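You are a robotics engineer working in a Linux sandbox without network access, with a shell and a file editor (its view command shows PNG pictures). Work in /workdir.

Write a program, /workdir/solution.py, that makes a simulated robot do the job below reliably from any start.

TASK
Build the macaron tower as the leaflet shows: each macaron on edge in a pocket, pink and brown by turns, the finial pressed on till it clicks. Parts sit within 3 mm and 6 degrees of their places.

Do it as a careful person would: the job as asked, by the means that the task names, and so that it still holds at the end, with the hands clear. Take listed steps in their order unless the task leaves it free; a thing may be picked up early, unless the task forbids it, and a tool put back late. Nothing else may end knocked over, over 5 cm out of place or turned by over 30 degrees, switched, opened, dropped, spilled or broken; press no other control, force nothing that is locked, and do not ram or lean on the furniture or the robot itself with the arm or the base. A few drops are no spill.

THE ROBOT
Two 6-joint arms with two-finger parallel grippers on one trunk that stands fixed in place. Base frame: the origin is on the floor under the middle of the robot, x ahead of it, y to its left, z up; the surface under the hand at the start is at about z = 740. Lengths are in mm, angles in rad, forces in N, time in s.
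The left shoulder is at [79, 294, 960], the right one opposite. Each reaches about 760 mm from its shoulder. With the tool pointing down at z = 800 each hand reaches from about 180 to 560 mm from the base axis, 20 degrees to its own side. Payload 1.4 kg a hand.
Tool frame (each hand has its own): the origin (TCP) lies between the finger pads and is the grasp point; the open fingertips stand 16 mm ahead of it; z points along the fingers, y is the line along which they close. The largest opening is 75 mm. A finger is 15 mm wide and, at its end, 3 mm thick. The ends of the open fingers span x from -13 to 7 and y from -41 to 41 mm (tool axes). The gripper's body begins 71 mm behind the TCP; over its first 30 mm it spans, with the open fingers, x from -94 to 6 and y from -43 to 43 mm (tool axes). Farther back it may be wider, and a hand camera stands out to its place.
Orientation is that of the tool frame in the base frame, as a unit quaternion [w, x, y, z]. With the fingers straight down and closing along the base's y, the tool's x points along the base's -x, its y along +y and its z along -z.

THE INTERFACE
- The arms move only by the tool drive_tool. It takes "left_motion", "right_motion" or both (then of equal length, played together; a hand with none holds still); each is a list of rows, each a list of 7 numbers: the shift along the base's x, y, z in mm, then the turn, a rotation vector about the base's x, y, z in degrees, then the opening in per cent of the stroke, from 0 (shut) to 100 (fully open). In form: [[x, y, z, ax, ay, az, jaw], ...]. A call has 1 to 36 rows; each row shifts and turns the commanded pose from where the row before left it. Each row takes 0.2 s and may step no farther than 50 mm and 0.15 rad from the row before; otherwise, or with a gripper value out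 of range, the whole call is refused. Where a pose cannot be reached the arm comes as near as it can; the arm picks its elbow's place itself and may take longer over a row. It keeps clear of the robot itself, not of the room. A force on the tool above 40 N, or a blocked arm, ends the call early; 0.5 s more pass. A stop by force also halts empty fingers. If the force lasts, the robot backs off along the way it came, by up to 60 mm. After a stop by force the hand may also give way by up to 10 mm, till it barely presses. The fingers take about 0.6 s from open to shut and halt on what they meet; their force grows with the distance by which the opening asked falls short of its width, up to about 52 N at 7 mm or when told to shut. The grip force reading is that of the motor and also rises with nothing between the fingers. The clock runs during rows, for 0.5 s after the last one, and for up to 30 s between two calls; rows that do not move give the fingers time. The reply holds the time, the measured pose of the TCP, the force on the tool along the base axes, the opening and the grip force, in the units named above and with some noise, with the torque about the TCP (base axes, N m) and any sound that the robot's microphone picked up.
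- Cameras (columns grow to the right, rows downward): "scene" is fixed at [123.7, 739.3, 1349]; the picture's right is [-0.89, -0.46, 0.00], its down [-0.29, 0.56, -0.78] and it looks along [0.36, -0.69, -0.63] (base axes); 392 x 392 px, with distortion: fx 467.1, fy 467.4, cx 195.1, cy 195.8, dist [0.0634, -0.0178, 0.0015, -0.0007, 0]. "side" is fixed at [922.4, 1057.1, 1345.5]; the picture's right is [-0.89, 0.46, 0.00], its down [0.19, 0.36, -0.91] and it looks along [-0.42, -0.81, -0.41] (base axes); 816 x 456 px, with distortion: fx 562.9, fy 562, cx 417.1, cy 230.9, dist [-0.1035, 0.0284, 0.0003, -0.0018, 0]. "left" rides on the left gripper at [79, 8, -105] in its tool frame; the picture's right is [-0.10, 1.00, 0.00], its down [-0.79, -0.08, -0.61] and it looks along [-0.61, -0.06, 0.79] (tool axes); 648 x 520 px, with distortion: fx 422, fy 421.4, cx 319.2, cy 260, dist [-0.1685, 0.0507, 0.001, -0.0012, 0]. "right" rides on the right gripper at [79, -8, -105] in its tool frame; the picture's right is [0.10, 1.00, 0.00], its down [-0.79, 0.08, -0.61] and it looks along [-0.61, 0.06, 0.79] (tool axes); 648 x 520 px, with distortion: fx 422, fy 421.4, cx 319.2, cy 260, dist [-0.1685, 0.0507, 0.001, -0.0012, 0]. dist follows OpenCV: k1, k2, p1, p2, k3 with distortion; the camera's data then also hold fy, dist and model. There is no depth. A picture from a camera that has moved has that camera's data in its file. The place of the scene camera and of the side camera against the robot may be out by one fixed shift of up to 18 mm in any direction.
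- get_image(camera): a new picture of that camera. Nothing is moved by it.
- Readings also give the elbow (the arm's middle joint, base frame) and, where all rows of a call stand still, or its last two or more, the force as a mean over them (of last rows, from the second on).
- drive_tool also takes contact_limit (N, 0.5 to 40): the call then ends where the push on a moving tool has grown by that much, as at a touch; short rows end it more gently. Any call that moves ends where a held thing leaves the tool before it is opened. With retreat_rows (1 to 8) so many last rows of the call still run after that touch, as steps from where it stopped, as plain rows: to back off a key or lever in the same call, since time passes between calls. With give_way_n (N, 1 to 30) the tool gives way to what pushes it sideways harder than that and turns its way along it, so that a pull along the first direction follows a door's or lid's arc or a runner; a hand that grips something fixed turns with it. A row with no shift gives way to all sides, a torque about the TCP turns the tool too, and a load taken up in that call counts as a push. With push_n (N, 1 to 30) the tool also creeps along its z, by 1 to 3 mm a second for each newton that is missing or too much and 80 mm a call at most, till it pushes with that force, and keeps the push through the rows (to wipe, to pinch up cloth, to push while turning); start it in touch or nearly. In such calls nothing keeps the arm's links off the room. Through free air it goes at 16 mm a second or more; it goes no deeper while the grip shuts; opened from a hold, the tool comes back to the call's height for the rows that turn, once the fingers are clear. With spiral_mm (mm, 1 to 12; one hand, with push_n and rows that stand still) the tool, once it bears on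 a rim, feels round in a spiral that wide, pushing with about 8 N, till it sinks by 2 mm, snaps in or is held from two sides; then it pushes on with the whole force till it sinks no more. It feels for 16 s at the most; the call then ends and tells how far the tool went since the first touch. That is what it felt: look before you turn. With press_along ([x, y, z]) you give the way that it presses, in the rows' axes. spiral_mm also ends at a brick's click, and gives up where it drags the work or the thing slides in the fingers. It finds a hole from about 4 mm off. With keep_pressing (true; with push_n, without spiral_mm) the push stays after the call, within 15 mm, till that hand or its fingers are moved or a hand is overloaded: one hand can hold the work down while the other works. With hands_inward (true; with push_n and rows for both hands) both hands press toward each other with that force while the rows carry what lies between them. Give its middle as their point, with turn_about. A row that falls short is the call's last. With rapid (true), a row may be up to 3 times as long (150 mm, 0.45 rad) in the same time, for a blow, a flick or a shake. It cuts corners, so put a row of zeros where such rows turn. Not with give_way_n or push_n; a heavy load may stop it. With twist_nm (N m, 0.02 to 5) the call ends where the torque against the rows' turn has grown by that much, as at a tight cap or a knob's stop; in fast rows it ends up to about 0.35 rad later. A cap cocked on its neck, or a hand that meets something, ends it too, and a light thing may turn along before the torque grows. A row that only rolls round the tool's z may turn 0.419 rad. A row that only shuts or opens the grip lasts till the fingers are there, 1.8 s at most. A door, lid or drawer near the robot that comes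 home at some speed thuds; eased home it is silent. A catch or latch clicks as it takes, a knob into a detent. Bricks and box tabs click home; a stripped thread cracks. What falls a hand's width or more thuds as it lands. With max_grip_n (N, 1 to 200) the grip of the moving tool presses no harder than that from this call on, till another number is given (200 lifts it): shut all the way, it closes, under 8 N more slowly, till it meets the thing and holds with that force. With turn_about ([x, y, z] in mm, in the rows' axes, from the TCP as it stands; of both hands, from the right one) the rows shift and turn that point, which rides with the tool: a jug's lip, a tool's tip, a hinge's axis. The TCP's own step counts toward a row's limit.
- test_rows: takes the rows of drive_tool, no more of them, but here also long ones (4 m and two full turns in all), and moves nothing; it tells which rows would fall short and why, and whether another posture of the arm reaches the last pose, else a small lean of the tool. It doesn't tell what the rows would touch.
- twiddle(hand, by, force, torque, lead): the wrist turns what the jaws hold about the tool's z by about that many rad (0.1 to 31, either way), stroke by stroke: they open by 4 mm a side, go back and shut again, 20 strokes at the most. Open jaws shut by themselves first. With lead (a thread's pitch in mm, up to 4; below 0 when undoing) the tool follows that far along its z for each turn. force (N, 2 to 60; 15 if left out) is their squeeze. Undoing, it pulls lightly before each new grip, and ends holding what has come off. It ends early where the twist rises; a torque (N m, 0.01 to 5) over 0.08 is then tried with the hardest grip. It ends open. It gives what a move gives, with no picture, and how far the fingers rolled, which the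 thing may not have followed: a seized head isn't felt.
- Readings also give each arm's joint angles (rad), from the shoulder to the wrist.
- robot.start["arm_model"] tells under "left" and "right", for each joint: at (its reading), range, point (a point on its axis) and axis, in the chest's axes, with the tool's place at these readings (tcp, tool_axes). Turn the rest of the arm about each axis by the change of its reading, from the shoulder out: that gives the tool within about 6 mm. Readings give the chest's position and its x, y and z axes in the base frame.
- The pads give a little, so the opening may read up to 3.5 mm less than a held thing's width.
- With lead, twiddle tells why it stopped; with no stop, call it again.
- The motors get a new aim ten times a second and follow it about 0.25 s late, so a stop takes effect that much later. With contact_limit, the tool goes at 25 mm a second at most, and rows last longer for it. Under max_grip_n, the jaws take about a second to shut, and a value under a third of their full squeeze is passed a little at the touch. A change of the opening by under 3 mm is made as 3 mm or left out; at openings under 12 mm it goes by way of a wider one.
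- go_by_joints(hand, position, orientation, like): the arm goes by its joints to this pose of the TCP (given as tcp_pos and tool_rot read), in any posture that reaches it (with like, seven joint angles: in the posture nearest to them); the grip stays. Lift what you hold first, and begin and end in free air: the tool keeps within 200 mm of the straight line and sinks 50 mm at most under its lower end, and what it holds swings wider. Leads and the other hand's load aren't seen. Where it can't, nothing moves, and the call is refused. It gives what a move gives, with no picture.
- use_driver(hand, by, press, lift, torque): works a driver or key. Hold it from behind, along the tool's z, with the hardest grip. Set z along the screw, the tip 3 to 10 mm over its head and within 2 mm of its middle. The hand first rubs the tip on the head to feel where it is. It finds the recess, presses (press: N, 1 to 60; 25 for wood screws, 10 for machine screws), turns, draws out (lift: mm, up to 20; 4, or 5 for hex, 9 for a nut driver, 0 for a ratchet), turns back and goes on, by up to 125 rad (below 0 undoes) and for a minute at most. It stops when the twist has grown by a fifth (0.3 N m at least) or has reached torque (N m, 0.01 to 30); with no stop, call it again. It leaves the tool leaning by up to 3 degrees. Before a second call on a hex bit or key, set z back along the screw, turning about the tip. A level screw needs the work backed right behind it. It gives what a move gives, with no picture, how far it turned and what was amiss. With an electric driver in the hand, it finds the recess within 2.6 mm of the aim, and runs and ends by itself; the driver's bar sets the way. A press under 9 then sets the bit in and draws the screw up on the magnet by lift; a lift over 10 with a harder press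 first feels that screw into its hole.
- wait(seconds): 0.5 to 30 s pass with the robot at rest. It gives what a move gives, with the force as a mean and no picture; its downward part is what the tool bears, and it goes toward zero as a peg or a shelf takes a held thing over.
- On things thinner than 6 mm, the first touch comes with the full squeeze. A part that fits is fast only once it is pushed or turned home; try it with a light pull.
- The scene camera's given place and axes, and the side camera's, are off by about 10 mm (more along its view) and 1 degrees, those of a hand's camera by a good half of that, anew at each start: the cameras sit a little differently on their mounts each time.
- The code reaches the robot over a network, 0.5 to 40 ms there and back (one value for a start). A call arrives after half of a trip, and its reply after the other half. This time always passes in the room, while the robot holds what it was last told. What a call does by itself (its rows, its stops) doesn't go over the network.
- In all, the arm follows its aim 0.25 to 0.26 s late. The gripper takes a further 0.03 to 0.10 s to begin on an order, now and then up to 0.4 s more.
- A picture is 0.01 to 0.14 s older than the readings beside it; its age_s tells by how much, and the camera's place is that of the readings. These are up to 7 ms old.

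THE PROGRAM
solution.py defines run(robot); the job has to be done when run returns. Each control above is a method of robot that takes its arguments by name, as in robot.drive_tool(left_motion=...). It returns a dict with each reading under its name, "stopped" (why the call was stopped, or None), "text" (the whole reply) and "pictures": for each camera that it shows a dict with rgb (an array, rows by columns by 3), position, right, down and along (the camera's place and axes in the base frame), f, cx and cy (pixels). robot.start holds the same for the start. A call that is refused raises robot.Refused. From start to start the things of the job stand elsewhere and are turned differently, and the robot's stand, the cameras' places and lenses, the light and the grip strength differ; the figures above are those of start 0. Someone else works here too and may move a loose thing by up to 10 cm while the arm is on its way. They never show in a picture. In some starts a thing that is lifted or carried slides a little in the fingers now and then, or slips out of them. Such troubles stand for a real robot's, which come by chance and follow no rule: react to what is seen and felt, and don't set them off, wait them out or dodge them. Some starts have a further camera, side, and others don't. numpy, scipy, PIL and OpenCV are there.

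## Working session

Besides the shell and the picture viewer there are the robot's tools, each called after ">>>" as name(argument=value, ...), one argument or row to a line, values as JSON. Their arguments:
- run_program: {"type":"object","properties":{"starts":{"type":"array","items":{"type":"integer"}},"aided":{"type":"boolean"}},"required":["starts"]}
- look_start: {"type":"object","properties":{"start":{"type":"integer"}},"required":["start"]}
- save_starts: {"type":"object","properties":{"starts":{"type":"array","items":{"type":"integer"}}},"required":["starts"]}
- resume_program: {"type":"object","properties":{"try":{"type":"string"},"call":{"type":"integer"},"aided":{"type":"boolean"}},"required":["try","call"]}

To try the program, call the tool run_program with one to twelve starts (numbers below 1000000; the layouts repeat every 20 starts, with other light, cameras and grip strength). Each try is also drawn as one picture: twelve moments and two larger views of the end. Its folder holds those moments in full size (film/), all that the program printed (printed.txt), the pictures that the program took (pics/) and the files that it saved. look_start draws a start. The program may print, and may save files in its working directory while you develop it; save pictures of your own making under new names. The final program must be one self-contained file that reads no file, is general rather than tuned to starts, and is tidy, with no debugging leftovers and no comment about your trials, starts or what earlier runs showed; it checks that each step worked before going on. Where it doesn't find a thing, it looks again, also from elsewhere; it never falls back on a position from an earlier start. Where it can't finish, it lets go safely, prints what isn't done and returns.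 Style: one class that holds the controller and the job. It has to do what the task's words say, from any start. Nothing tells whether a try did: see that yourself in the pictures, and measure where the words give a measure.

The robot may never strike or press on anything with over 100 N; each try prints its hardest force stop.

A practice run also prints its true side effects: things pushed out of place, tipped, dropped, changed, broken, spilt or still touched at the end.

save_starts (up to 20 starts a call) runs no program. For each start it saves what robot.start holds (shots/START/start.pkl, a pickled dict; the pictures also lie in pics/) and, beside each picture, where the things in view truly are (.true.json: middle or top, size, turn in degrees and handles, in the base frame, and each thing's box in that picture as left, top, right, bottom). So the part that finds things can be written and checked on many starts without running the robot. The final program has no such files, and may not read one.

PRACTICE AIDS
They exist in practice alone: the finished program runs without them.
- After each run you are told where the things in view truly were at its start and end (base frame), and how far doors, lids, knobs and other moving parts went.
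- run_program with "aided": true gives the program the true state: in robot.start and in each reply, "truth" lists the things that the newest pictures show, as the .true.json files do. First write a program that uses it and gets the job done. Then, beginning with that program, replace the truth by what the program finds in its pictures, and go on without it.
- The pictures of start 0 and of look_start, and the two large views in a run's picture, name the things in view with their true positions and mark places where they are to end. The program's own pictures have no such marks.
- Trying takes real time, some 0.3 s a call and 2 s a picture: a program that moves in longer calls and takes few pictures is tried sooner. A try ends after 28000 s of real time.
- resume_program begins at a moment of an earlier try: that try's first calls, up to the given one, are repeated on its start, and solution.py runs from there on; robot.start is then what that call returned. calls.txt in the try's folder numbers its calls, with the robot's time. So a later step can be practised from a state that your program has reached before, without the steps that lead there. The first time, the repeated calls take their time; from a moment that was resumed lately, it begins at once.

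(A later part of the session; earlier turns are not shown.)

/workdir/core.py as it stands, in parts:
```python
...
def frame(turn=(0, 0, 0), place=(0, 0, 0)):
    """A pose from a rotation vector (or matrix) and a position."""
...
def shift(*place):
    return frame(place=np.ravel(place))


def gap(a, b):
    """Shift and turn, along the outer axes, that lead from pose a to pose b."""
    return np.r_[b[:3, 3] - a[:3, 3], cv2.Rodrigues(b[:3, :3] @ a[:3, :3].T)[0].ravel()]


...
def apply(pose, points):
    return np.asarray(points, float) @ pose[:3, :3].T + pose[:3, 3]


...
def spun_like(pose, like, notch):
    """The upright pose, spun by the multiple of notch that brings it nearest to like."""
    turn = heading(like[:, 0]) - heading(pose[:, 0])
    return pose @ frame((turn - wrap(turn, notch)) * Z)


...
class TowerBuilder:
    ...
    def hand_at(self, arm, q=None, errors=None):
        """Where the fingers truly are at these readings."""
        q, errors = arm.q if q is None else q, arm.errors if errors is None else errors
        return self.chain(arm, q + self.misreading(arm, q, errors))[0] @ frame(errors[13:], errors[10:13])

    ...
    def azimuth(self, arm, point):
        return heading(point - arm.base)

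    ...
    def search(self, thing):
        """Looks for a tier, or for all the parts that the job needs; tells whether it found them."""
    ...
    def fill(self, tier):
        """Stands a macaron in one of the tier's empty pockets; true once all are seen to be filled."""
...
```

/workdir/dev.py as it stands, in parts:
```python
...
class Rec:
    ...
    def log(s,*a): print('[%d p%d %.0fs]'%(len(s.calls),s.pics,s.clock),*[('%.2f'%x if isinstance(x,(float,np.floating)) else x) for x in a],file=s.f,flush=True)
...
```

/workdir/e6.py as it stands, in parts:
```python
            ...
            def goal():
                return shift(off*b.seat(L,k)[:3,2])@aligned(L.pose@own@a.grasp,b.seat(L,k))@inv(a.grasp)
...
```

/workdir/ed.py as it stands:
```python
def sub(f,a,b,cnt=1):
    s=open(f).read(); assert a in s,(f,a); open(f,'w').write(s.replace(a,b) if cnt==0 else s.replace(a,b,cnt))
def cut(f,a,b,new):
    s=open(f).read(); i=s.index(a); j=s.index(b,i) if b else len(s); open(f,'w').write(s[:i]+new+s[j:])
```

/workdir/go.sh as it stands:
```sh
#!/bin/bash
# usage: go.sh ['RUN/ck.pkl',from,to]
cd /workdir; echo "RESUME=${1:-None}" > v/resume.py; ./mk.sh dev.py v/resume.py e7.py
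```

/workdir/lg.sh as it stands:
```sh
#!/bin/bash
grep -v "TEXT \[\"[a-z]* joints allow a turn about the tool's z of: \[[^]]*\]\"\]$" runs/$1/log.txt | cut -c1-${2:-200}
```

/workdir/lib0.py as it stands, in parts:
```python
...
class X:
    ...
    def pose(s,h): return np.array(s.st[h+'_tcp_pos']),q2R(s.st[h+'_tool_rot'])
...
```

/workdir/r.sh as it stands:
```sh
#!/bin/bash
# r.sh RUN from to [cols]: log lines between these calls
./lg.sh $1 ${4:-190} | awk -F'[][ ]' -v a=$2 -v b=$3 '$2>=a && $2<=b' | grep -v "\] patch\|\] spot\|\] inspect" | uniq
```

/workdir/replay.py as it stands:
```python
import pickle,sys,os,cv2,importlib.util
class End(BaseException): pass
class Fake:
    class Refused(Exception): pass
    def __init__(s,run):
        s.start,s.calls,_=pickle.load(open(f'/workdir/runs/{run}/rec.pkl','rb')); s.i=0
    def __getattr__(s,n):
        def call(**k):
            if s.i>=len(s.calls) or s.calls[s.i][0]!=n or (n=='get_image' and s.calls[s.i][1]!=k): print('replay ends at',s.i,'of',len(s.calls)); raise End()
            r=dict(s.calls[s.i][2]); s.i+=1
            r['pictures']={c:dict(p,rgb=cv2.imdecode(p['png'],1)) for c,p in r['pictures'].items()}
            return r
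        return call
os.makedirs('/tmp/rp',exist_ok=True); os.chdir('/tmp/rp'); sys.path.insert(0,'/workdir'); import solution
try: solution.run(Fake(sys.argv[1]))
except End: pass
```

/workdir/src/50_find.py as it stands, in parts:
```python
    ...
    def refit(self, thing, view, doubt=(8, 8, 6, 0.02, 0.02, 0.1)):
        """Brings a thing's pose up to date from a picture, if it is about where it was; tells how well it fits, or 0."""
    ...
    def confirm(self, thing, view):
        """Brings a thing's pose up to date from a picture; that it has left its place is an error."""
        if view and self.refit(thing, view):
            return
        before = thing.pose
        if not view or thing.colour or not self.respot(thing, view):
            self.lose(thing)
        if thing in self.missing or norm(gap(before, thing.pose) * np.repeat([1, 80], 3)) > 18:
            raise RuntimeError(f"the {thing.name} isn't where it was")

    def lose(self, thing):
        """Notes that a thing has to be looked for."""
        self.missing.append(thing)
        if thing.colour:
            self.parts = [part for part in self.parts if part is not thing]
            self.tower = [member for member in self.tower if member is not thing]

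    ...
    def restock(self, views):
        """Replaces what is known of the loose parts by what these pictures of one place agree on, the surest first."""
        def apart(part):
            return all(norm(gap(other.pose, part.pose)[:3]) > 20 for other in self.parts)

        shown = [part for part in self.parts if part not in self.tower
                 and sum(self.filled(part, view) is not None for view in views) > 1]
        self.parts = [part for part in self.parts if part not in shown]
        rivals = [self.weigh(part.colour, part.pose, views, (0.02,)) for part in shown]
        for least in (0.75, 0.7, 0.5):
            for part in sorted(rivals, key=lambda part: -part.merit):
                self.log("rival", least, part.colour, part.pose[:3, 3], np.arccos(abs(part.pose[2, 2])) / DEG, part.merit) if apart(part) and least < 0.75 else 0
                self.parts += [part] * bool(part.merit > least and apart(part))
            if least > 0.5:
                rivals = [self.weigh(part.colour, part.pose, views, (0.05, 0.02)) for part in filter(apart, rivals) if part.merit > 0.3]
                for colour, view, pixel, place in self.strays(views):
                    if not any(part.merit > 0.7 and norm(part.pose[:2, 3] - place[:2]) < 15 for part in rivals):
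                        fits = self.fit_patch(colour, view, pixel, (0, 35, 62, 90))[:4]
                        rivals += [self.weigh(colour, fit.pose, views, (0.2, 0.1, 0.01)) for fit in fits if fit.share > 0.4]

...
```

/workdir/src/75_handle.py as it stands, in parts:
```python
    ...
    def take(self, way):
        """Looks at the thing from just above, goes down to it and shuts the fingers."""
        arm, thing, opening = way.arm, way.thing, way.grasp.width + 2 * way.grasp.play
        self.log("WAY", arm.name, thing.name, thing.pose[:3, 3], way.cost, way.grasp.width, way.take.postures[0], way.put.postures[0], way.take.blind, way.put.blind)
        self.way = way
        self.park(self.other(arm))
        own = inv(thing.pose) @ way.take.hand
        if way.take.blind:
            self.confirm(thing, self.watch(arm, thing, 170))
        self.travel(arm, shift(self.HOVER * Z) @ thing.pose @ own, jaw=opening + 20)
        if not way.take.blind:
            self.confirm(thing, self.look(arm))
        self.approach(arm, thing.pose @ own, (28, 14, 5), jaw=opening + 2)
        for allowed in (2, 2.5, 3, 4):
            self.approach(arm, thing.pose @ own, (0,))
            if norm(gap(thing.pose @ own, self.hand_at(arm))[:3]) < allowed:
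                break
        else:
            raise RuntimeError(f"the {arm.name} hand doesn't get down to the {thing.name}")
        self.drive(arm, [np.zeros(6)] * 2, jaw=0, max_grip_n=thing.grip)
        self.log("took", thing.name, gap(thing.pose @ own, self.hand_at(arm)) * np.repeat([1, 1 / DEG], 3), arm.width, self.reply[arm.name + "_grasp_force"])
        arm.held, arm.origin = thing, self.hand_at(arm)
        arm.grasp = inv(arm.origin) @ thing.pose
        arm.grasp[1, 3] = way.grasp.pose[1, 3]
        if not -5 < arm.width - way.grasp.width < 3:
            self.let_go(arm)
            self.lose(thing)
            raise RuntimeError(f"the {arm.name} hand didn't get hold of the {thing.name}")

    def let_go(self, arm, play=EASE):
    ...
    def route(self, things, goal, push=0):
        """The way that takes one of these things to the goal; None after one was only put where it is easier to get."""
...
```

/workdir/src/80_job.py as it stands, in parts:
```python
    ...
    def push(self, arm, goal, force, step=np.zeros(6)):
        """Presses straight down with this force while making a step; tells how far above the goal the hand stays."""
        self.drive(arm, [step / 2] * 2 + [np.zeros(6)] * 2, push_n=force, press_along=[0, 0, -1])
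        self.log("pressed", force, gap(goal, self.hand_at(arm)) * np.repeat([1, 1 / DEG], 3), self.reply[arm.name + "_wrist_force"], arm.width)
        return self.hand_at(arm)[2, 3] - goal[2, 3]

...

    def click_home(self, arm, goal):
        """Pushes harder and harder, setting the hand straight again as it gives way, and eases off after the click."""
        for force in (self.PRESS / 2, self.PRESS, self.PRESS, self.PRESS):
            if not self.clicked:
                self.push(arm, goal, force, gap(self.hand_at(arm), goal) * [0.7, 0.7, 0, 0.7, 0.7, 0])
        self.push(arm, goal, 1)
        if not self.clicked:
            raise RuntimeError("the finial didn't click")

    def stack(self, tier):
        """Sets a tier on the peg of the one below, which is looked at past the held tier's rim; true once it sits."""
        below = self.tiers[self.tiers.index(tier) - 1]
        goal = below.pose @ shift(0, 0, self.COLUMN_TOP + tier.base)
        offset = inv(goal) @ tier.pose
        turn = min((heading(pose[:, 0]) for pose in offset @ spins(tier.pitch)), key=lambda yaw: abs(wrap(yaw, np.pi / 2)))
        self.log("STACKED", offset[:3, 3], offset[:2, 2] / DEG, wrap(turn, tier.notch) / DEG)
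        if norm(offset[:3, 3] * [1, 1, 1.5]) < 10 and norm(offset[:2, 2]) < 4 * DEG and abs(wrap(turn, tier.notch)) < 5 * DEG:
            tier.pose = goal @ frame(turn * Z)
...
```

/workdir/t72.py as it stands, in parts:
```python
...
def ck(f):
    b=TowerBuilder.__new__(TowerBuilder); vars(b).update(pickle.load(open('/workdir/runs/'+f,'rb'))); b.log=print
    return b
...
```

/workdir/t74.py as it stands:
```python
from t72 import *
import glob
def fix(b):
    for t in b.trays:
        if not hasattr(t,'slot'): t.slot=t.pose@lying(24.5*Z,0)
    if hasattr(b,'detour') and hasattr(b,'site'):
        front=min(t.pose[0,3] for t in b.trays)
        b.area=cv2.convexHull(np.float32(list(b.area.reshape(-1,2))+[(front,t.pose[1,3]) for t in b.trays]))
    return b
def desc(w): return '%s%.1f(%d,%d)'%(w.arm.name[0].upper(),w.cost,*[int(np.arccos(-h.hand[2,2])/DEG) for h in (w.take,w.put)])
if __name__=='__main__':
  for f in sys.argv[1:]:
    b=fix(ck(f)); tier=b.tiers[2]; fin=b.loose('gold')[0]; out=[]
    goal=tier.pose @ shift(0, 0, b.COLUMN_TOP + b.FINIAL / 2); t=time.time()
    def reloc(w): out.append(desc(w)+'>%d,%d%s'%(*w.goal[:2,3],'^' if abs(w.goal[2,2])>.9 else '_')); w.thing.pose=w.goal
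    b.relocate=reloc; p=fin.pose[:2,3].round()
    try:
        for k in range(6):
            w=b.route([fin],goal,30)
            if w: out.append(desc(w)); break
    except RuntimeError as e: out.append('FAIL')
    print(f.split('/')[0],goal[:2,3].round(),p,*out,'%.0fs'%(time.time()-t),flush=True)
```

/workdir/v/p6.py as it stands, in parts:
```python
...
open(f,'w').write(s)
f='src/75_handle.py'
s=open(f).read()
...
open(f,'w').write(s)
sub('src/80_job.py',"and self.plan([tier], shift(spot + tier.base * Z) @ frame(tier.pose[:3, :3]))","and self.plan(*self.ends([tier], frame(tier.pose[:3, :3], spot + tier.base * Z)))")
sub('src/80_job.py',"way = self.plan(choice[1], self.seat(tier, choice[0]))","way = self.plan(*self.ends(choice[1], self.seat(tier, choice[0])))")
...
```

```bash
cd /workdir && cat > v/p7.py <<'E'
from ed import *
cut('src/80_job.py','    def click_home(self','    def stack(self','''    def click_home(self, arm, goal):
        """Pushes harder and harder, against the way the hand gives; where the finial jams, eases off and tries from aside."""
        outward, mend = frame(self.azimuth(arm, goal[:3, 3]) * Z), np.array([0.7, 0.7, 0, 0.7, 0.7, 0])
        for aside in (0 * X, -4 * X, 7 * X, 5 * Y, -5 * Y, -8 * X):
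            aim = shift(apply(outward, aside) - goal[:3, 2] * [10, 10, 0]) @ goal
            for force in (self.PRESS / 2, self.PRESS):
                if not self.clicked:
                    self.push(arm, goal, force, gap(self.hand_at(arm), aim) * mend)
            self.push(arm, goal, 1, gap(self.hand_at(arm), goal) * mend)
            if self.clicked:
                return
        raise RuntimeError("the finial didn't click")

''')
E
PYTHONPATH=/workdir python3 v/p7.py; ./go.sh
./r.sh 034_start60 128 160 170 | sed 's/  */ /g'; echo; ./r.sh 034_start65 176 194 170| sed 's/  */ /g'; echo; ./r.sh 034_start67 146 164 170| sed 's/  */ /g'
```

```text
[128 p37 253s] took brown macaron [ 0.15 0.2 1.1 -0.13 -0.03 0.16] 21.30 5.30
[131 p38 262s] refit large tier 156 0.99 [-1.04 -1.65 -0.51 0.05 -0.12 -0.13]
[131 p38 262s] held brown macaron 37 0.87 [-2.73 -0.22 0.53 0.18 -0.84 0.33] 21.30
[135 p39 266s] refit large tier 131 0.95 [ 0.89 0.82 -0.42 -0.07 -0.06 0.12]
[135 p39 266s] held brown macaron 40 0.93 [-0.17 0.04 0.3 -0.19 -2.66 -0.22] 21.30
[142 p40 272s] refit large tier 166 0.98 [ 0.29 0.76 0.96 0.06 -0.02 0.19]
[142 p40 272s] examine brown macaron [(67, 0.68), (39, 0.39), (37, 0.37)]
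[142 p40 272s] TROUBLE the brown macaron doesn't stand in its pocket
[148 p43 286s] refit large tier 192 0.95 [ 0.59 1.68 -0.88 0.05 0.09 -0.05]
[148 p43 286s] rival 0.70 brown [316.79 78.81 791.03] 88.03 0.82
[148 p43 286s] rival 0.70 gold [ 378.84 -359.15 748.32] 89.41 0.81
[148 p43 286s] rival 0.70 gold [ 384.68 -337.37 756.36] 89.55 0.57
[148 p43 286s] rival 0.70 brown [212.99 323.3 767.83] 77.91 0.00
[148 p43 286s] rival 0.70 brown [213.48 329.11 764.12] 78.17 0.00
[148 p43 286s] rival 0.70 yellow [450.31 57.57 761.68] 19.13 0.00
[148 p43 286s] rival 0.70 yellow [421.09 41.6 796.09] 36.79 0.00
[148 p43 286s] rival 0.70 yellow [405.66 44.31 802.53] 44.29 0.00
[148 p43 286s] rival 0.70 yellow [444.17 53.43 766.15] 63.78 0.00
[148 p43 286s] rival 0.70 gold [432.66 51.01 788.45] 85.72 0.00
[148 p43 286s] rival 0.70 gold [439.82 54.5 781.33] 71.50 0.00
[148 p43 286s] rival 0.70 gold [419.3 45.85 793.89] 63.78 0.00
[148 p43 286s] rival 0.70 gold [433.29 57.02 781.77] 89.22 0.00
[148 p43 286s] rival 0.70 brown [326.34 70.56 769.5 ] 52.84 0.00
[148 p43 286s] rival 0.70 brown [325.38 63.16 769.54] 74.23 0.00
[148 p43 286s] rival 0.70 yellow [ 387.21 -321.96 762.7 ] 23.17 0.00
[148 p43 286s] rival 0.70 yellow [ 387.06 -323.09 762.19] 24.70 0.00
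[148 p43 286s] rival 0.70 yellow [ 381.91 -318.33 762.77] 38.57 0.00
[148 p43 286s] rival 0.50 gold [ 384.84 -335.62 757.05] 89.69 0.57
[148 p43 286s] rival 0.50 brown [212.99 323.3 767.83] 77.91 0.00
[148 p43 286s] rival 0.50 brown [213.48 329.11 764.12] 78.17 0.00
[148 p43 286s] rival 0.50 yellow [450.31 57.57 761.68] 19.13 0.00
[148 p43 286s] rival 0.50 yellow [421.09 41.6 796.09] 36.79 0.00
[148 p43 286s] rival 0.50 yellow [405.66 44.31 802.53] 44.29 0.00
[148 p43 286s] rival 0.50 yellow [444.17 53.43 766.15] 63.78 0.00
[148 p43 286s] rival 0.50 gold [432.66 51.01 788.45] 85.72 0.00
[148 p43 286s] rival 0.50 gold [439.82 54.5 781.33] 71.50 0.00
[148 p43 286s] rival 0.50 gold [419.3 45.85 793.89] 63.78 0.00
[148 p43 286s] rival 0.50 gold [433.29 57.02 781.77] 89.22 0.00
[148 p43 286s] STUDIED [311.79 73.56 788.42] [('p', [335.0, 368.0, 765.0], 83)] []
[150 p44 320s] refit large tier 161 1.00 [-0.12 -0.6 -1.13 0.17 0.27 -0.08]
[150 p44 320s] examine brown macaron [(41, 0.93), (22, 0.61), (26, 0.69)]
[150 p44 320s] examine pink macaron [(37, 0.93), (24, 0.59), (28, 0.76)]
[150 p44 320s] examine brown macaron [(83, 0.8), (48, 0.47), (61, 0.62)]
[150 p44 320s] RESULT [-1.96 0.94 1.41] [0.39 0.17]
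[152 p45 325s] refit large tier 177 1.00 [ 1.68 3.01 0.29 -0.06 0.13 0.27]
[152 p45 325s] examine brown macaron [(55, 0.81), (24, 0.4), (41, 0.7)]
[152 p45 325s] RESULT [-1.26 -0.05 1.57] [-0.58 -0.2 ]
[152 p45 325s] examine pink macaron [(98, 0.95), (31, 0.3), (75, 0.72)]
[152 p45 325s] RESULT [-0.18 1.05 0.55] [0.39 0.06]
[152 p45 325s] WAY left brown macaron [403.37 420.14 762.91] 3.49 41.00 [-0.28 0.69 1.74 0.65 1.52 -0.52] [0.37 0.72 1.6 0.8 1.47 1.41] False False
[154 p46 332s] refit brown macaron 95 0.92 [0.4 2.27 4.16 0.73 3.69 2.33]
[159 p46 338s] took brown macaron [ 1.36 0.58 -0.02 0.22 0.06 -0.29] 40.80 2.50

[177 p47 358s] refit large tier 107 0.91 [-0.2 -0.94 0.59 0.04 -0.09 -0.22]
[177 p47 358s] held brown macaron 41 0.93 [ 0.59 -0.17 -1.39 -0.06 -1.74 1.04] 21.10
[184 p48 365s] refit large tier 153 0.97 [ 0.77 0.99 0.69 -0.12 -0.03 0.23]
[184 p48 365s] examine brown macaron [(70, 0.71), (50, 0.46), (50, 0.47)]
[184 p48 365s] TROUBLE the brown macaron doesn't stand in its pocket
[192 p51 389s] refit large tier 132 0.90 [ 3.44 2.55 -3.66 0.96 0.19 0.09]
[192 p51 389s] rival 0.70 pink [243.58 300.35 766.03] 89.07 0.80
[192 p51 389s] rival 0.70 brown [283.32 -7.35 788.41] 89.16 0.80
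[192 p51 389s] rival 0.70 brown [266.43 0.97 770.29] 55.07 0.00
[192 p51 389s] rival 0.70 brown [263.04 9.96 764.8 ] 16.22 0.00
[192 p51 389s] rival 0.70 gold [307.51 -47.86 766.48] 61.81 0.00
[192 p51 389s] rival 0.70 gold [311.73 -43.09 760.23] 3.43 0.00
[192 p51 389s] rival 0.70 gold [327.05 -55.25 797.78] 32.44 0.00
[192 p51 389s] rival 0.70 gold [311.13 -47.94 767.35] 40.11 0.00
[192 p51 389s] rival 0.70 yellow [357.84 -44.86 797.4 ] 36.13 0.00
[192 p51 389s] rival 0.70 yellow [360.21 -48.81 798.09] 60.18 0.00
[192 p51 389s] rival 0.70 yellow [365.63 -49.01 797.73] 59.83 0.00
[192 p51 389s] rival 0.70 yellow [391.21 -37.59 767.05] 49.18 0.00
[192 p51 389s] rival 0.70 gold [359.79 -47.94 793.91] 69.70 0.00
[192 p51 389s] rival 0.70 gold [371.8 -36.47 786.64] 82.21 0.00
[192 p51 389s] rival 0.70 gold [371.43 -37.34 784.47] 88.79 0.00
[192 p51 389s] rival 0.70 gold [366.99 -47.98 796.04] 67.02 0.00
[192 p51 389s] rival 0.70 brown [304.35 -17.95 766.1 ] 83.29 0.00
[192 p51 389s] rival 0.70 brown [298.13 -13.28 770.82] 55.90 0.00
[192 p51 389s] rival 0.50 gold [308.58 -48.4 764.98] 60.20 0.00
[192 p51 389s] rival 0.50 gold [311.86 -43.67 759.9 ] 3.10 0.00
[192 p51 389s] rival 0.50 gold [327.05 -55.25 797.78] 32.44 0.00
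[192 p51 389s] rival 0.50 gold [310.52 -47.79 768.32] 33.71 0.00
[192 p51 389s] rival 0.50 yellow [357.84 -44.86 797.4 ] 36.13 0.00
[192 p51 389s] rival 0.50 yellow [360.21 -48.81 798.09] 60.18 0.00
[192 p51 389s] rival 0.50 yellow [365.63 -49.01 797.73] 59.83 0.00
[192 p51 389s] rival 0.50 yellow [391.21 -37.59 767.05] 49.18 0.00
[192 p51 389s] rival 0.50 gold [359.79 -47.94 793.91] 69.70 0.00
[192 p51 389s] rival 0.50 gold [371.8 -36.47 786.64] 82.21 0.00
[192 p51 389s] rival 0.50 gold [371.43 -37.34 784.47] 88.79 0.00
[192 p51 389s] rival 0.50 gold [366.99 -47.98 796.04] 67.02 0.00
[192 p51 389s] STUDIED [278.64 -10.41 791.95] [] []

[147 p41 312s] refit large tier 144 0.98 [ 0.22 0.7 0.36 -0.01 -0.03 0.09]
[147 p41 312s] held brown macaron 39 0.91 [-0.1 0. 0.1 -0.18 -1.76 -0.26] 21.20
[154 p42 318s] refit large tier 172 0.99 [-1.22 -1.79 0.67 0.07 -0.06 -0.33]
[154 p42 318s] examine brown macaron [(69, 0.71), (42, 0.43), (37, 0.39)]
[154 p42 318s] TROUBLE the brown macaron doesn't stand in its pocket
[161 p45 342s] refit large tier 130 0.93 [-0.12 2.09 -0.41 1. -0. 0.5 ]
[161 p45 342s] rival 0.70 brown [403.75 -56.93 789.17] 89.42 0.86
[161 p45 342s] rival 0.70 brown [393.09 -44.83 775.28] 86.80 0.33
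[161 p45 342s] rival 0.70 brown [387.08 -35.68 766.43] 82.49 0.00
[161 p45 342s] rival 0.70 brown [381.07 -40.36 761.92] 87.01 0.00
[161 p45 342s] rival 0.70 brown [392.86 -39.08 767.07] 36.04 0.00
[161 p45 342s] rival 0.70 brown [393.02 -41.41 770.26] 45.43 0.00
[161 p45 342s] rival 0.70 yellow [332.35 109.73 750.88] 12.76 0.00
[161 p45 342s] rival 0.70 yellow [358.74 51.86 794.47] 26.37 0.00
[161 p45 342s] rival 0.70 yellow [359.72 50.94 794.83] 39.21 0.00
[161 p45 342s] rival 0.70 yellow [348.63 59.2 793.67] 83.56 0.00
[161 p45 342s] rival 0.70 gold [330.22 112.08 752.71] 87.20 0.00
[161 p45 342s] rival 0.70 gold [360.04 53.55 795.96] 63.86 0.00
[161 p45 342s] rival 0.70 gold [360.06 51.73 794.99] 61.60 0.00
[161 p45 342s] rival 0.70 gold [355.27 72.56 785.98] 85.95 0.00
[161 p45 342s] rival 0.70 brown [427.49 -82.43 756.97] 16.61 0.00
[161 p45 342s] rival 0.70 brown [425.39 -72.36 762.42] 43.51 0.00
[161 p45 342s] rival 0.70 yellow [408.39 -6.7 790.18] 16.00 0.00
[161 p45 342s] rival 0.70 yellow [400.94 1.96 796.29] 86.21 0.00
[161 p45 342s] rival 0.70 yellow [419.21 -5.28 767.42] 66.53 0.00
[161 p45 342s] rival 0.70 yellow [416.81 -10.99 767.01] 69.65 0.00
[161 p45 342s] rival 0.70 gold [409.88 -3.39 760.1 ] 0.14 0.00
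[161 p45 342s] rival 0.70 gold [402.76 0.71 786.81] 89.48 0.00
[161 p45 342s] rival 0.70 gold [401.65 7.91 798.78] 62.32 0.00
[161 p45 342s] rival 0.70 gold [401.07 -3.26 785.89] 80.94 0.00
[161 p45 342s] rival 0.50 brown [393.48 -45.2 774.75] 86.86 0.00
[161 p45 342s] rival 0.50 yellow [332.35 109.73 750.88] 12.76 0.00
[161 p45 342s] rival 0.50 yellow [358.74 51.86 794.47] 26.37 0.00
[161 p45 342s] rival 0.50 yellow [359.72 50.94 794.83] 39.21 0.00
[161 p45 342s] rival 0.50 yellow [348.63 59.2 793.67] 83.56 0.00
[161 p45 342s] rival 0.50 gold [330.22 112.08 752.71] 87.20 0.00
[161 p45 342s] rival 0.50 gold [360.04 53.55 795.96] 63.86 0.00
[161 p45 342s] rival 0.50 gold [360.06 51.73 794.99] 61.60 0.00
[161 p45 342s] rival 0.50 gold [355.27 72.56 785.98] 85.95 0.00
[161 p45 342s] rival 0.50 yellow [408.39 -6.7 790.18] 16.00 0.00
[161 p45 342s] rival 0.50 yellow [400.94 1.96 796.29] 86.21 0.00
[161 p45 342s] rival 0.50 yellow [419.21 -5.28 767.42] 66.53 0.00
[161 p45 342s] rival 0.50 yellow [416.81 -10.99 767.01] 69.65 0.00
[161 p45 342s] rival 0.50 gold [409.88 -3.39 760.1 ] 0.14 0.00
[161 p45 342s] rival 0.50 gold [402.76 0.71 786.81] 89.48 0.00
[161 p45 342s] rival 0.50 gold [401.65 7.91 798.78] 62.32 0.00
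[161 p45 342s] rival 0.50 gold [401.07 -3.26 785.89] 80.94 0.00
[161 p45 342s] STUDIED [402.74 -57.3 791.26] [('b', [364.0, 378.0, 760.0], 24)] []
```

```bash
cd /workdir && ./r.sh 034_start62 58 100 190 | sed 's/  */ /g'; echo; ./r.sh 034_start62 195 235 190| sed 's/  */ /g'; echo; ./r.sh 034_start60 465 490 190| sed 's/  */ /g'
```

```text
[60 p24 140s] refit large tier 143 1.00 [ 0. -0.01 -0. 0.01 0. -0. ]
[60 p24 140s] DONE centre [425.56 22.6 768.21]
[60 p24 140s] WAY left brown macaron [413.62 442.84 763.01] 3.61 41.00 [-0.31 0.72 1.67 0.67 1.58 -0.5 ] [0.68 0.91 1.26 1.08 1.49 0.55] False False
[62 p25 146s] refit brown macaron 71 0.73 [ 1.24 -1.29 -16.82 -0.13 -1.14 4.42]
[69 p25 156s] TROUBLE the left hand doesn't get down to the brown macaron
[70 p25 157s] WAY left pink macaron [356.9 311.72 765.47] 6.17 41.00 [-0.01 0.27 2.43 0.07 1.59 -0.05] [ 0.7 1. 1.05 0.71 1.53 -0.19] False False
[72 p26 164s] refit pink macaron 99 0.90 [ 1.15 -2.5 2.42 0.04 -0.31 -0.69]
[77 p26 172s] took pink macaron [ 0.84 0.8 0.13 -0.11 0.05 0.37] 40.20 6.20
[79 p27 178s] refit large tier 65 1.00 [ 4.22 2.7 -0.14 -0.46 -0.08 -0.12]
[79 p27 178s] held pink macaron 75 1.00 [-1.16 -0.11 2.25 0.19 -0.47 -0.54] 40.20
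[83 p28 182s] refit large tier 62 0.98 [ 0.92 1.33 -0.27 -0.18 -0.06 0.22]
[83 p28 182s] held pink macaron 75 1.00 [ 0.03 -0.01 -0.03 0.06 -0.29 -0.36] 40.20
[90 p29 190s] refit large tier 47 0.96 [-0.34 0.56 2.07 0.11 0.1 -0.12]
[90 p29 190s] examine pink macaron [(99, 0.9), (39, 0.38), (67, 0.66)]
[90 p29 190s] RESULT [ 0.55 -0.41 -1.17] [-0.32 0.3 ]
[90 p29 190s] WAY left brown macaron [411.33 237.14 765.71] 1.21 22.00 [ 0.32 0.6 1.88 0.63 1.58 -1.3 ] [0.43 0.99 1.12 0.89 1.34 1.89] False False
[92 p30 198s] refit brown macaron 99 1.00 [ 2.58 1.2 -0.87 0.18 -0.59 -0.27]
[97 p30 206s] took brown macaron [ 0.17 -0.42 -0.63 0.01 0.01 -0.34] 21.20 5.80
[100 p31 216s] refit large tier 98 1.00 [-0.35 2.72 -4.22 -0.37 -0.34 -0.05]
[100 p31 216s] held brown macaron 47 0.96 [-0.84 -0.08 1.61 0.14 -0.17 0.32] 21.20

[196 p50 371s] refit pink macaron 97 1.00 [-3.76 6.82 3.32 -0.06 0.09 0.25]
[201 p50 378s] took pink macaron [ 0.88 -0.24 -0.36 0.12 0.05 -0.04] 21.40 3.00
[203 p51 384s] refit large tier 150 0.95 [ 1.23 3.72 -2.14 -0.22 -0.13 -0.09]
[203 p51 384s] held pink macaron 44 0.94 [-0.91 -0.09 1.37 -0.1 -0.42 0.01] 21.40
[207 p52 388s] refit large tier 110 0.88 [ 1.37 1.17 -0.03 -0.12 -0.18 0.1 ]
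[207 p52 388s] held pink macaron 45 0.96 [-0.06 0.04 0.07 -0.1 -0.09 -0.11] 21.40
[214 p53 394s] refit large tier 157 0.94 [-1.13 -1.04 1.14 0.08 0.08 -0.18]
[214 p53 394s] examine pink macaron [(97, 0.98), (45, 0.44), (46, 0.45)]
[214 p53 394s] RESULT [-0.01 -0.52 0.46] [-0.61 0.38]
[214 p53 394s] TROUBLE no hand can bring a brown macaron to its place
[220 p56 436s] rival 0.70 brown [407.62 447.25 767.07] 89.80 0.87
[220 p56 436s] rival 0.70 gold [440.01 526.84 759.74] 75.11 0.38
[220 p56 436s] rival 0.70 gold [434.15 527.87 764.54] 65.84 0.37
[220 p56 436s] rival 0.70 gold [441.97 529.44 765.75] 72.74 0.34
[220 p56 436s] rival 0.70 gold [739.95 296.69 753.87] 83.25 0.34
[220 p56 436s] rival 0.70 gold [435.98 533.68 747.22] 83.12 0.32
[220 p56 436s] rival 0.70 gold [440.41 535.62 750.85] 85.66 0.30
[220 p56 436s] rival 0.70 gold [417.93 516.84 766.17] 69.29 0.30
[220 p56 436s] rival 0.70 yellow [418.74 523.77 769.3 ] 62.31 0.22
[220 p56 436s] rival 0.70 yellow [422.37 519.43 764.65] 82.54 0.00
[220 p56 436s] rival 0.70 yellow [428.7 531.55 767.01] 88.33 0.00
[220 p56 436s] rival 0.70 yellow [421.73 520.05 764.57] 87.54 0.00
[220 p56 436s] rival 0.70 yellow [435.62 576.91 767.27] 65.10 0.00
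[220 p56 436s] rival 0.70 yellow [433.5 568.89 767.92] 50.86 0.00
[220 p56 436s] rival 0.70 yellow [441.5 583.88 754.86] 8.42 0.00
[220 p56 436s] rival 0.70 yellow [434.19 575.39 767.2 ] 65.45 0.00
[220 p56 436s] rival 0.70 yellow [700.67 306.53 765.28] 60.26 0.00
[220 p56 436s] rival 0.70 gold [421.93 515.99 768.79] 41.01 0.00
[220 p56 436s] rival 0.70 gold [427.14 561.7 771.46] 51.81 0.00
[220 p56 436s] rival 0.70 gold [452.94 586.25 750.01] 83.58 0.00
[220 p56 436s] rival 0.70 gold [432.84 570.28 767.08] 74.20 0.00
[220 p56 436s] rival 0.70 gold [449.19 582.3 755.63] 76.90 0.00
[220 p56 436s] rival 0.70 gold [701.19 309.28 765.09] 66.36 0.00
[220 p56 436s] rival 0.70 gold [736.07 309.34 752.04] 75.10 0.00
[220 p56 436s] rival 0.70 gold [725.38 308.09 746.01] 77.52 0.00
[220 p56 436s] rival 0.70 gold [439.36 527.75 758.8 ] 72.91 0.00
[220 p56 436s] rival 0.50 gold [440.01 526.84 759.74] 75.11 0.38
[220 p56 436s] rival 0.50 gold [434.15 527.87 764.54] 65.84 0.37
[220 p56 436s] rival 0.50 gold [439.93 526.96 759.82] 74.52 0.35
[220 p56 436s] rival 0.50 gold [441.97 529.44 765.75] 72.74 0.35
[220 p56 436s] rival 0.50 gold [438.47 535.81 751.05] 85.67 0.34
[220 p56 436s] rival 0.50 gold [441.97 529.44 765.75] 72.74 0.34
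[220 p56 436s] rival 0.50 gold [739.95 296.69 753.87] 83.25 0.34
[220 p56 436s] rival 0.50 gold [741.31 296.44 753.32] 83.51 0.32
[220 p56 436s] rival 0.50 gold [435.98 533.68 747.22] 83.12 0.32
[220 p56 436s] rival 0.50 gold [417.8 517.12 765.99] 69.07 0.32
[220 p56 436s] rival 0.50 gold [440.41 535.62 750.85] 85.66 0.30
[220 p56 436s] rival 0.50 gold [417.93 516.84 766.17] 69.29 0.30
[220 p56 436s] rival 0.50 gold [435.5 533.45 747.54] 83.13 0.30
[220 p56 436s] rival 0.50 yellow [418.74 523.77 769.3 ] 62.31 0.22
[220 p56 436s] rival 0.50 gold [435.94 530. 766.01] 66.59 0.00
[220 p56 436s] rival 0.50 yellow [422.37 519.43 764.65] 82.54 0.00
[220 p56 436s] rival 0.50 yellow [428.7 531.55 767.01] 88.33 0.00
[220 p56 436s] rival 0.50 yellow [421.73 520.05 764.57] 87.54 0.00
[220 p56 436s] rival 0.50 yellow [435.62 576.91 767.27] 65.10 0.00
[220 p56 436s] rival 0.50 yellow [433.5 568.89 767.92] 50.86 0.00
[220 p56 436s] rival 0.50 yellow [441.5 583.88 754.86] 8.42 0.00
[220 p56 436s] rival 0.50 yellow [434.19 575.39 767.2 ] 65.45 0.00
[220 p56 436s] rival 0.50 yellow [700.67 306.53 765.28] 60.26 0.00
[220 p56 436s] rival 0.50 gold [421.93 515.99 768.79] 41.01 0.00
[220 p56 436s] rival 0.50 gold [427.14 561.7 771.46] 51.81 0.00
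[220 p56 436s] rival 0.50 gold [452.94 586.25 750.01] 83.58 0.00
[220 p56 436s] rival 0.50 gold [432.84 570.28 767.08] 74.20 0.00
[220 p56 436s] rival 0.50 gold [449.19 582.3 755.63] 76.90 0.00
[220 p56 436s] rival 0.50 gold [701.19 309.28 765.09] 66.36 0.00
[220 p56 436s] rival 0.50 gold [736.07 309.34 752.04] 75.10 0.00
[220 p56 436s] rival 0.50 gold [725.38 308.09 746.01] 77.52 0.00
[220 p56 436s] rival 0.50 gold [439.36 527.75 758.8 ] 72.91 0.00
[220 p56 436s] STUDIED [414.85 441.55 746.18] [] []
[220 p56 436s] WAY left brown macaron [407.62 447.25 767.07] 0.05 22.00 [-0.47 0.67 1.74 0.68 1.59 1.05] [0.47 0.88 1.28 0.93 1.59 0.35] False False
[222 p57 464s] refit brown macaron 98 1.00 [ 1.56 2.02 -1.51 -0.04 0.12 0.63]
[227 p57 471s] took brown macaron [ 0.73 1.16 -1.5 0.26 -0.09 0.22] 21.20 4.80
[229 p58 477s] refit large tier 133 0.94 [-0.91 0.59 -1.39 0.21 0.12 -0.04]
[229 p58 477s] held brown macaron 48 0.96 [-1.05 -0.02 2.85 -0.25 1.22 -0.27] 21.20
[233 p59 481s] refit large tier 112 0.91 [ 0.64 -0.89 -0.48 0.07 0.04 0.31]
[233 p59 481s] held brown macaron 41 0.87 [-0.02 -0.01 0.02 0.14 0.91 -0.08] 21.20

[467 p106 805s] took yellow macaron [ 0.83 -0.55 -0.27 -0.22 -0.06 0.29] 21.30 5.20
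[469 p107 811s] refit small tier 79 0.99 [-0.43 0.36 -0.01 0.34 -0.28 -0.36]
[469 p107 811s] held yellow macaron 38 0.95 [-2.98 0.31 0.7 0.04 0.25 -0.29] 21.30
[473 p108 815s] refit small tier 64 0.94 [ 0.51 -0.55 1.07 -0.06 -0.34 0.11]
[473 p108 815s] held yellow macaron 38 0.97 [-0.09 -0.04 0.25 -0.27 1.77 0.08] 21.30
[480 p109 822s] refit small tier 72 0.92 [ 0.57 0.79 1.11 -0.8 0.4 1.99]
[480 p109 822s] examine yellow macaron [(96, 0.99), (49, 0.46), (38, 0.36)]
[480 p109 822s] RESULT [-1.8 -0.35 1.58] [ 0.16 -2.2 ]
[482 p110 826s] refit small tier 80 0.99 [ 0.83 -2.34 0.58 -0.29 -0.03 -1.76]
[482 p110 826s] examine yellow macaron [(53, 0.96), (30, 0.79), (29, 0.62)]
[482 p110 826s] RESULT [-0.88 2.05 1.08] [-0.76 -0.65]
[482 p110 826s] examine yellow macaron [(95, 1.0), (32, 0.3), (44, 0.43)]
[482 p110 826s] RESULT [-2.88 4.8 0.16] [0.64 0.24]
[482 p110 826s] examine yellow macaron [(99, 0.97), (62, 0.64), (51, 0.51)]
[482 p110 826s] RESULT [-2.66 0.5 -0.61] [-0.19 -0.99]
[482 p110 826s] DONE small [381.69 33.14 772.62]
[482 p110 826s] WAY right finial [ 378.84 -359.15 748.32] 3.76 40.69 [-0.06 0.58 2.07 0.53 1.62 -1.44] [-0.04 0.84 1.56 0.78 1.62 -1.03] False False
[484 p111 861s] refit finial 26 0.28 [ 1.59 10.24 1.35 0.09 -0.39 -4.58]
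[484 p111 861s] TROUBLE the finial isn't where it was
[490 p114 870s] rival 0.70 gold [ 377.42 -343.77 752.86] 89.83 0.88
[490 p114 870s] STUDIED [ 378.84 -359.15 748.32] [] []
[490 p114 870s] WAY right finial [ 377.42 -343.77 752.86] 14.67 23.50 [-0.3 0.38 2.7 -0.6 1.22 -0.4 ] [0.27 1.35 0.81 0.73 0.84 1.98] False False
```

```bash
cd /workdir && cat > t76.py <<'E'
import re,glob,numpy as np
rows=[]
for f in sorted(glob.glob('runs/03[0134]*/log.txt')):
    L=open(f).read().split('\n')
    for i,l in enumerate(L):
        if ' WAY ' in l and 'tier' not in l and i+2<len(L) and 'refit' in L[i+1] and 'tier' not in L[i+1]:
            m=re.search(r'refit (\w+)\D* (\d+) ([\d.]+) \[([^\]]*)\]',L[i+1]); g=np.array([float(x) for x in m.group(4).split()])
            rows.append((float(m.group(3)),int(m.group(2)),m.group(1),f.split('/')[1],g,re.sub(' +',' ',L[i+2])[12:110]))
np.set_printoptions(precision=1,suppress=True)
print(len(rows),np.percentile([r[0] for r in rows],[1,2,5,10,50]),np.percentile([abs(r[4][2]) for r in rows if r[0]>.85],[50,90,99,100]))
for r in sorted(rows,key=lambda r:r[0]):
    if r[0]<.84 or abs(r[4][2])>7.5: print(*r)
E
python3 t76.py
```

```text
791 [0.4 0.8 0.9 1.  1. ] [1.9 4.2 6.  8.3]
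0.25 25 yellow 030_start36 [-1.7 -8.8  2.5 -0.1  0.   0.1] 07s] TROUBLE the yellow macaron isn't where it was
0.28 26 finial 034_start60 [ 1.6 10.2  1.4  0.1 -0.4 -4.6] 1s] TROUBLE the finial isn't where it was
0.29 29 yellow 030_start36 [ 0.7 -7.2  1.7  0.1  0.  -4. ] 22s] TROUBLE the yellow macaron isn't where it was
0.29 31 brown 031_start53 [ 2.5 -3.3  3.7 -0.1 -0.1  1. ] s] TROUBLE the brown macaron isn't where it was
0.4 39 brown 030_start27 [-1.9 -3.4  4.8 -0.1 -0.1  6.9] s] TROUBLE the brown macaron isn't where it was
0.4 40 brown 030_start36 [-2.9 -0.1  1.1  0.1 -0.1 -3.5] s] TROUBLE the brown macaron isn't where it was
0.41 39 brown 031_start42 [-1.3  1.8  3.5  0.1  1.2  3.5] s] TROUBLE the brown macaron isn't where it was
0.42 40 pink 031_start45 [-1.4 -3.2 -4.6 -0.1  0.1  1.7] s] TROUBLE the pink macaron isn't where it was
0.43 46 yellow 030_start32 [ 3.9 -1.9 -5.2  0.  -0.1  2.9] 9s] TROUBLE the yellow macaron isn't where it was
0.45 47 pink 031_start45 [-1.3 -4.8 -1.2  0.1  0.1  1.8] s] TROUBLE the pink macaron isn't where it was
0.53 48 pink 031_start45 [ 0.3 -1.5  0.6  0.1 -0.1  3. ] 5s] TROUBLE the pink macaron isn't where it was
0.6 60 pink 034_start69 [-6.7 -1.   0.3 -0.   0.5 10.2] ] TROUBLE the pink macaron isn't where it was
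0.73 71 brown 034_start62 [  1.2  -1.3 -16.8  -0.1  -1.1   4.4] ] TROUBLE the left hand doesn't get down to the brown macaron
0.82 64 finial 030_start32 [-7.8  0.1  2.1 -1.4 -0.3 10.2] 9s] took finial [ 1.24 0.21 -0.59 0.06 0.4 0.07] 23.20 12.10
0.83 93 brown 033_start9 [-3.7 -0.3 -0.5 -0.  -0.9 -0.5] ] took brown macaron [ 0.34 -0.74 -0.24 -0.04 0.08 -0.18] 40.50 3.80
0.83 90 green 033_start9 [-0.4 -1.9 -2.5  1.1 -0.4 -2.5] 26s] took green macaron [-3.66 1.16 0.32 0.18 1.55 -0.04] 48.90 3.30
1.0 99 green 030_start32 [-3.3 -3.3  8.3 -0.  -0.4 -0.7] s] took green macaron [-1.29 0.81 -2.52 -0.03 -0.07 -0.09] 21.30 4.80
```

```bash
cd /workdir && cat > v/p8.py <<'E'
from ed import *
sub('src/50_find.py',"        if view and self.refit(thing, view):\n            return\n","        if view and self.refit(thing, view) > (0.78 if thing.colour else 0):\n            return\n")
sub('src/75_handle.py',"""        else:
            raise RuntimeError(f"the {arm.name} hand doesn't get down""","""        else:
            self.lose(thing)
            raise RuntimeError(f"the {arm.name} hand doesn't get down""")
sub('src/50_find.py',"if apart(part) and least < 0.75 else 0","if apart(part) and least < 0.75 and part.merit > 0.45 else 0")
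E
PYTHONPATH=/workdir python3 v/p8.py; ./go.sh; cat > t77.py <<'E'
from t74 import *
for f in sys.argv[1:]:
    b=fix(ck(f)); out=[]; t=time.time(); b.log=lambda *a:0
    def reloc(w): out.append(w.thing.name[0]+desc(w)+'>%d,%d'%tuple(w.goal[:2,3])); w.thing.pose=w.goal
    def stand(w,tier): out.append(w.thing.name[0]+'%s%d'%(w.arm.name[0].upper(),w.cost)); w.thing.pose=w.goal; b.tower.append(w.thing)
    b.relocate=reloc; b.stand=stand; b.inspect=lambda tier:True
    try:
        for k,tier in enumerate(b.tiers):
            if k:
                below=b.tiers[k-1]; goal=below.pose@shift(0,0,b.COLUMN_TOP+tier.base)
                for n in range(4):
                    w=b.route([tier],goal,b.FEEL)
                    if w: break
                out.append('T'+desc(w)); tier.pose=spun_like(goal,w.put.hand@w.grasp.pose,tier.notch); b.tower.append(tier)
            for n in range(20):
                if b.fill(tier): break
    except RuntimeError as e: out.append('FAIL '+str(e))
    print(f.split('/')[0],*out,'%.0fs'%(time.time()-t),flush=True)
E
export OMP_NUM_THREADS=1; cd runs; L=$(ls 034*/ck_centre_*); cd ..; (python3 t77.py $(echo "$L" | head -6) > v/o1.txt 2>&1 &  python3 t77.py $(echo "$L" | tail -6) > v/o2.txt 2>&1; wait); cat v/o1.txt v/o2.txt; python3 replay.py 032_start0; tail -5 /tmp/rp/log.txt | cut -c1-200
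```

```text
034_start60 bL0 pL0 bL0 bL0 bL3 pL0 pL0 pL3 TL2.7(7,7) gL0 gR1 gR0 gR0 gR0 gR0 TR2.3(7,7) yR1 yR1 yR0 19s
034_start61 bR2 bL2 bL2 bL5 pR1 pR4 pL0 pL0 TL5.5(22,22) gR1 gR0 gR0 gR0 gR0 gR5 sR23.0(52,52)>570,-180 TR2.2(7,7) yR0 yR0 yR5 24s
034_start62 bL3 pL6 bL1 bL1 pL0 bL0 pL0 pL0 TL4.5(15,14) gR2 gR2 gR1 gR1 gR0 gR5 sR12.2(37,37)>380,-420 TR3.7(15,15) yR2 yR2 yR1 22s
034_start63 bL1 pL1 pL0 bL0 bL0 bL0 pL0 pL0 TL0.3(0,0) gL1 gL2 gL2 gR3 gR1 gR0 TR9.6(30,29) yR0.1(0,0)>353,-75 yL1 yR0.1(0,0)>353,-75 yL0 yR4 25s
034_start64 bR3 bL5 pR1 pL1 pL1 bL0 bL0 pL0 TL6.1(15,14) gR0 gR0 gR0 gR0 gR0 gR0 TR5.0(15,15) yR1 yR0 yR0 17s
034_start65 pL1 pL1 bR0 bL0 bL0 bL0 pL0 pL0 TL0.1(0,0) gR0 gR0 gR0 gR0 gR0 gR0 TR7.1(22,22) yR0 yR0 yR0 18s
034_start66 bL1.9(0,22)>350,-150 pL4 pL3 bL1 bR0 bL1 bL3 pL0 pL0 TL1.6(7,7) gR6 gR1 gR1 gR0 gR0 gR0 sR11.1(37,37)>500,-500 TR2.2(15,14) yR0.1(0,0)>350,-150 yL4 yR0 yR0 31s
034_start67 pL0 pL0 bL0 pL0 pL0 bL0 bL0 bL6.0(12,12)>460,230 bL14.8(49,40)>460,230 bL0 TL0.3(0,0) gL1 gR1 gR1 gR0 gR0 gR0 TR11.0(30,29) yR1 yR1 yR0 66s
034_start68 bL0 bL0 bL0 bL0 pL0 pL0 pL0 pL0 TL0.7(0,0) gL0 gL1 gL1 gR1 gR0 gR0 TR9.3(30,29) yL3 yR2 yR0 24s
034_start69 pL3 pL7 bL2 bL2 pL0 bL0 bL5 pL0 TL5.6(15,14) gR6 gR1 gR1 gR0 gR0 gR0 TR5.4(15,15) yR1 yR1 yR0 17s
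034_start70 bR2 bL2 pR1 pR2 bL0 bL3 pL0 pL0 TL1.5(7,7) gR0 gR0 gR0 gR0 gR0 gR0 TR2.2(7,7) yR0 yR0 yR0 18s
034_start71 pL2.7(4,3)>230,100 bL0 bL0 bL0 bL0 pL0 pL3 pL3 pL3 TL0.0(0,0) gR0 gR0 gR0 gR0 gR0 gR0 TR0.5(7,6) yR0 yR0 yR0 31s
replay ends at 62 of 222
[57 p23 140s] took large tier [ 0.46 -0.13 -3.03 -0.39 -0.58 -0.27] 21.60 51.90
[61 p24 146s] spot large tier 124 0.99 [376.43  32.71 767.21]
[61 p24 146s] refit large tier 122 0.99 [-0.   -0.    0.    0.01 -0.01 -0.  ]
[61 p24 146s] DONE centre [376.43  32.71 767.21]
[61 p24 146s] WAY left pink macaron [320.03 299.51 766.12] 0.50 22.00 [-0.14  0.35  2.31  0.48  1.54  1.24] [0.51 0.88 1.3  0.88 1.4  1.84] False False
```

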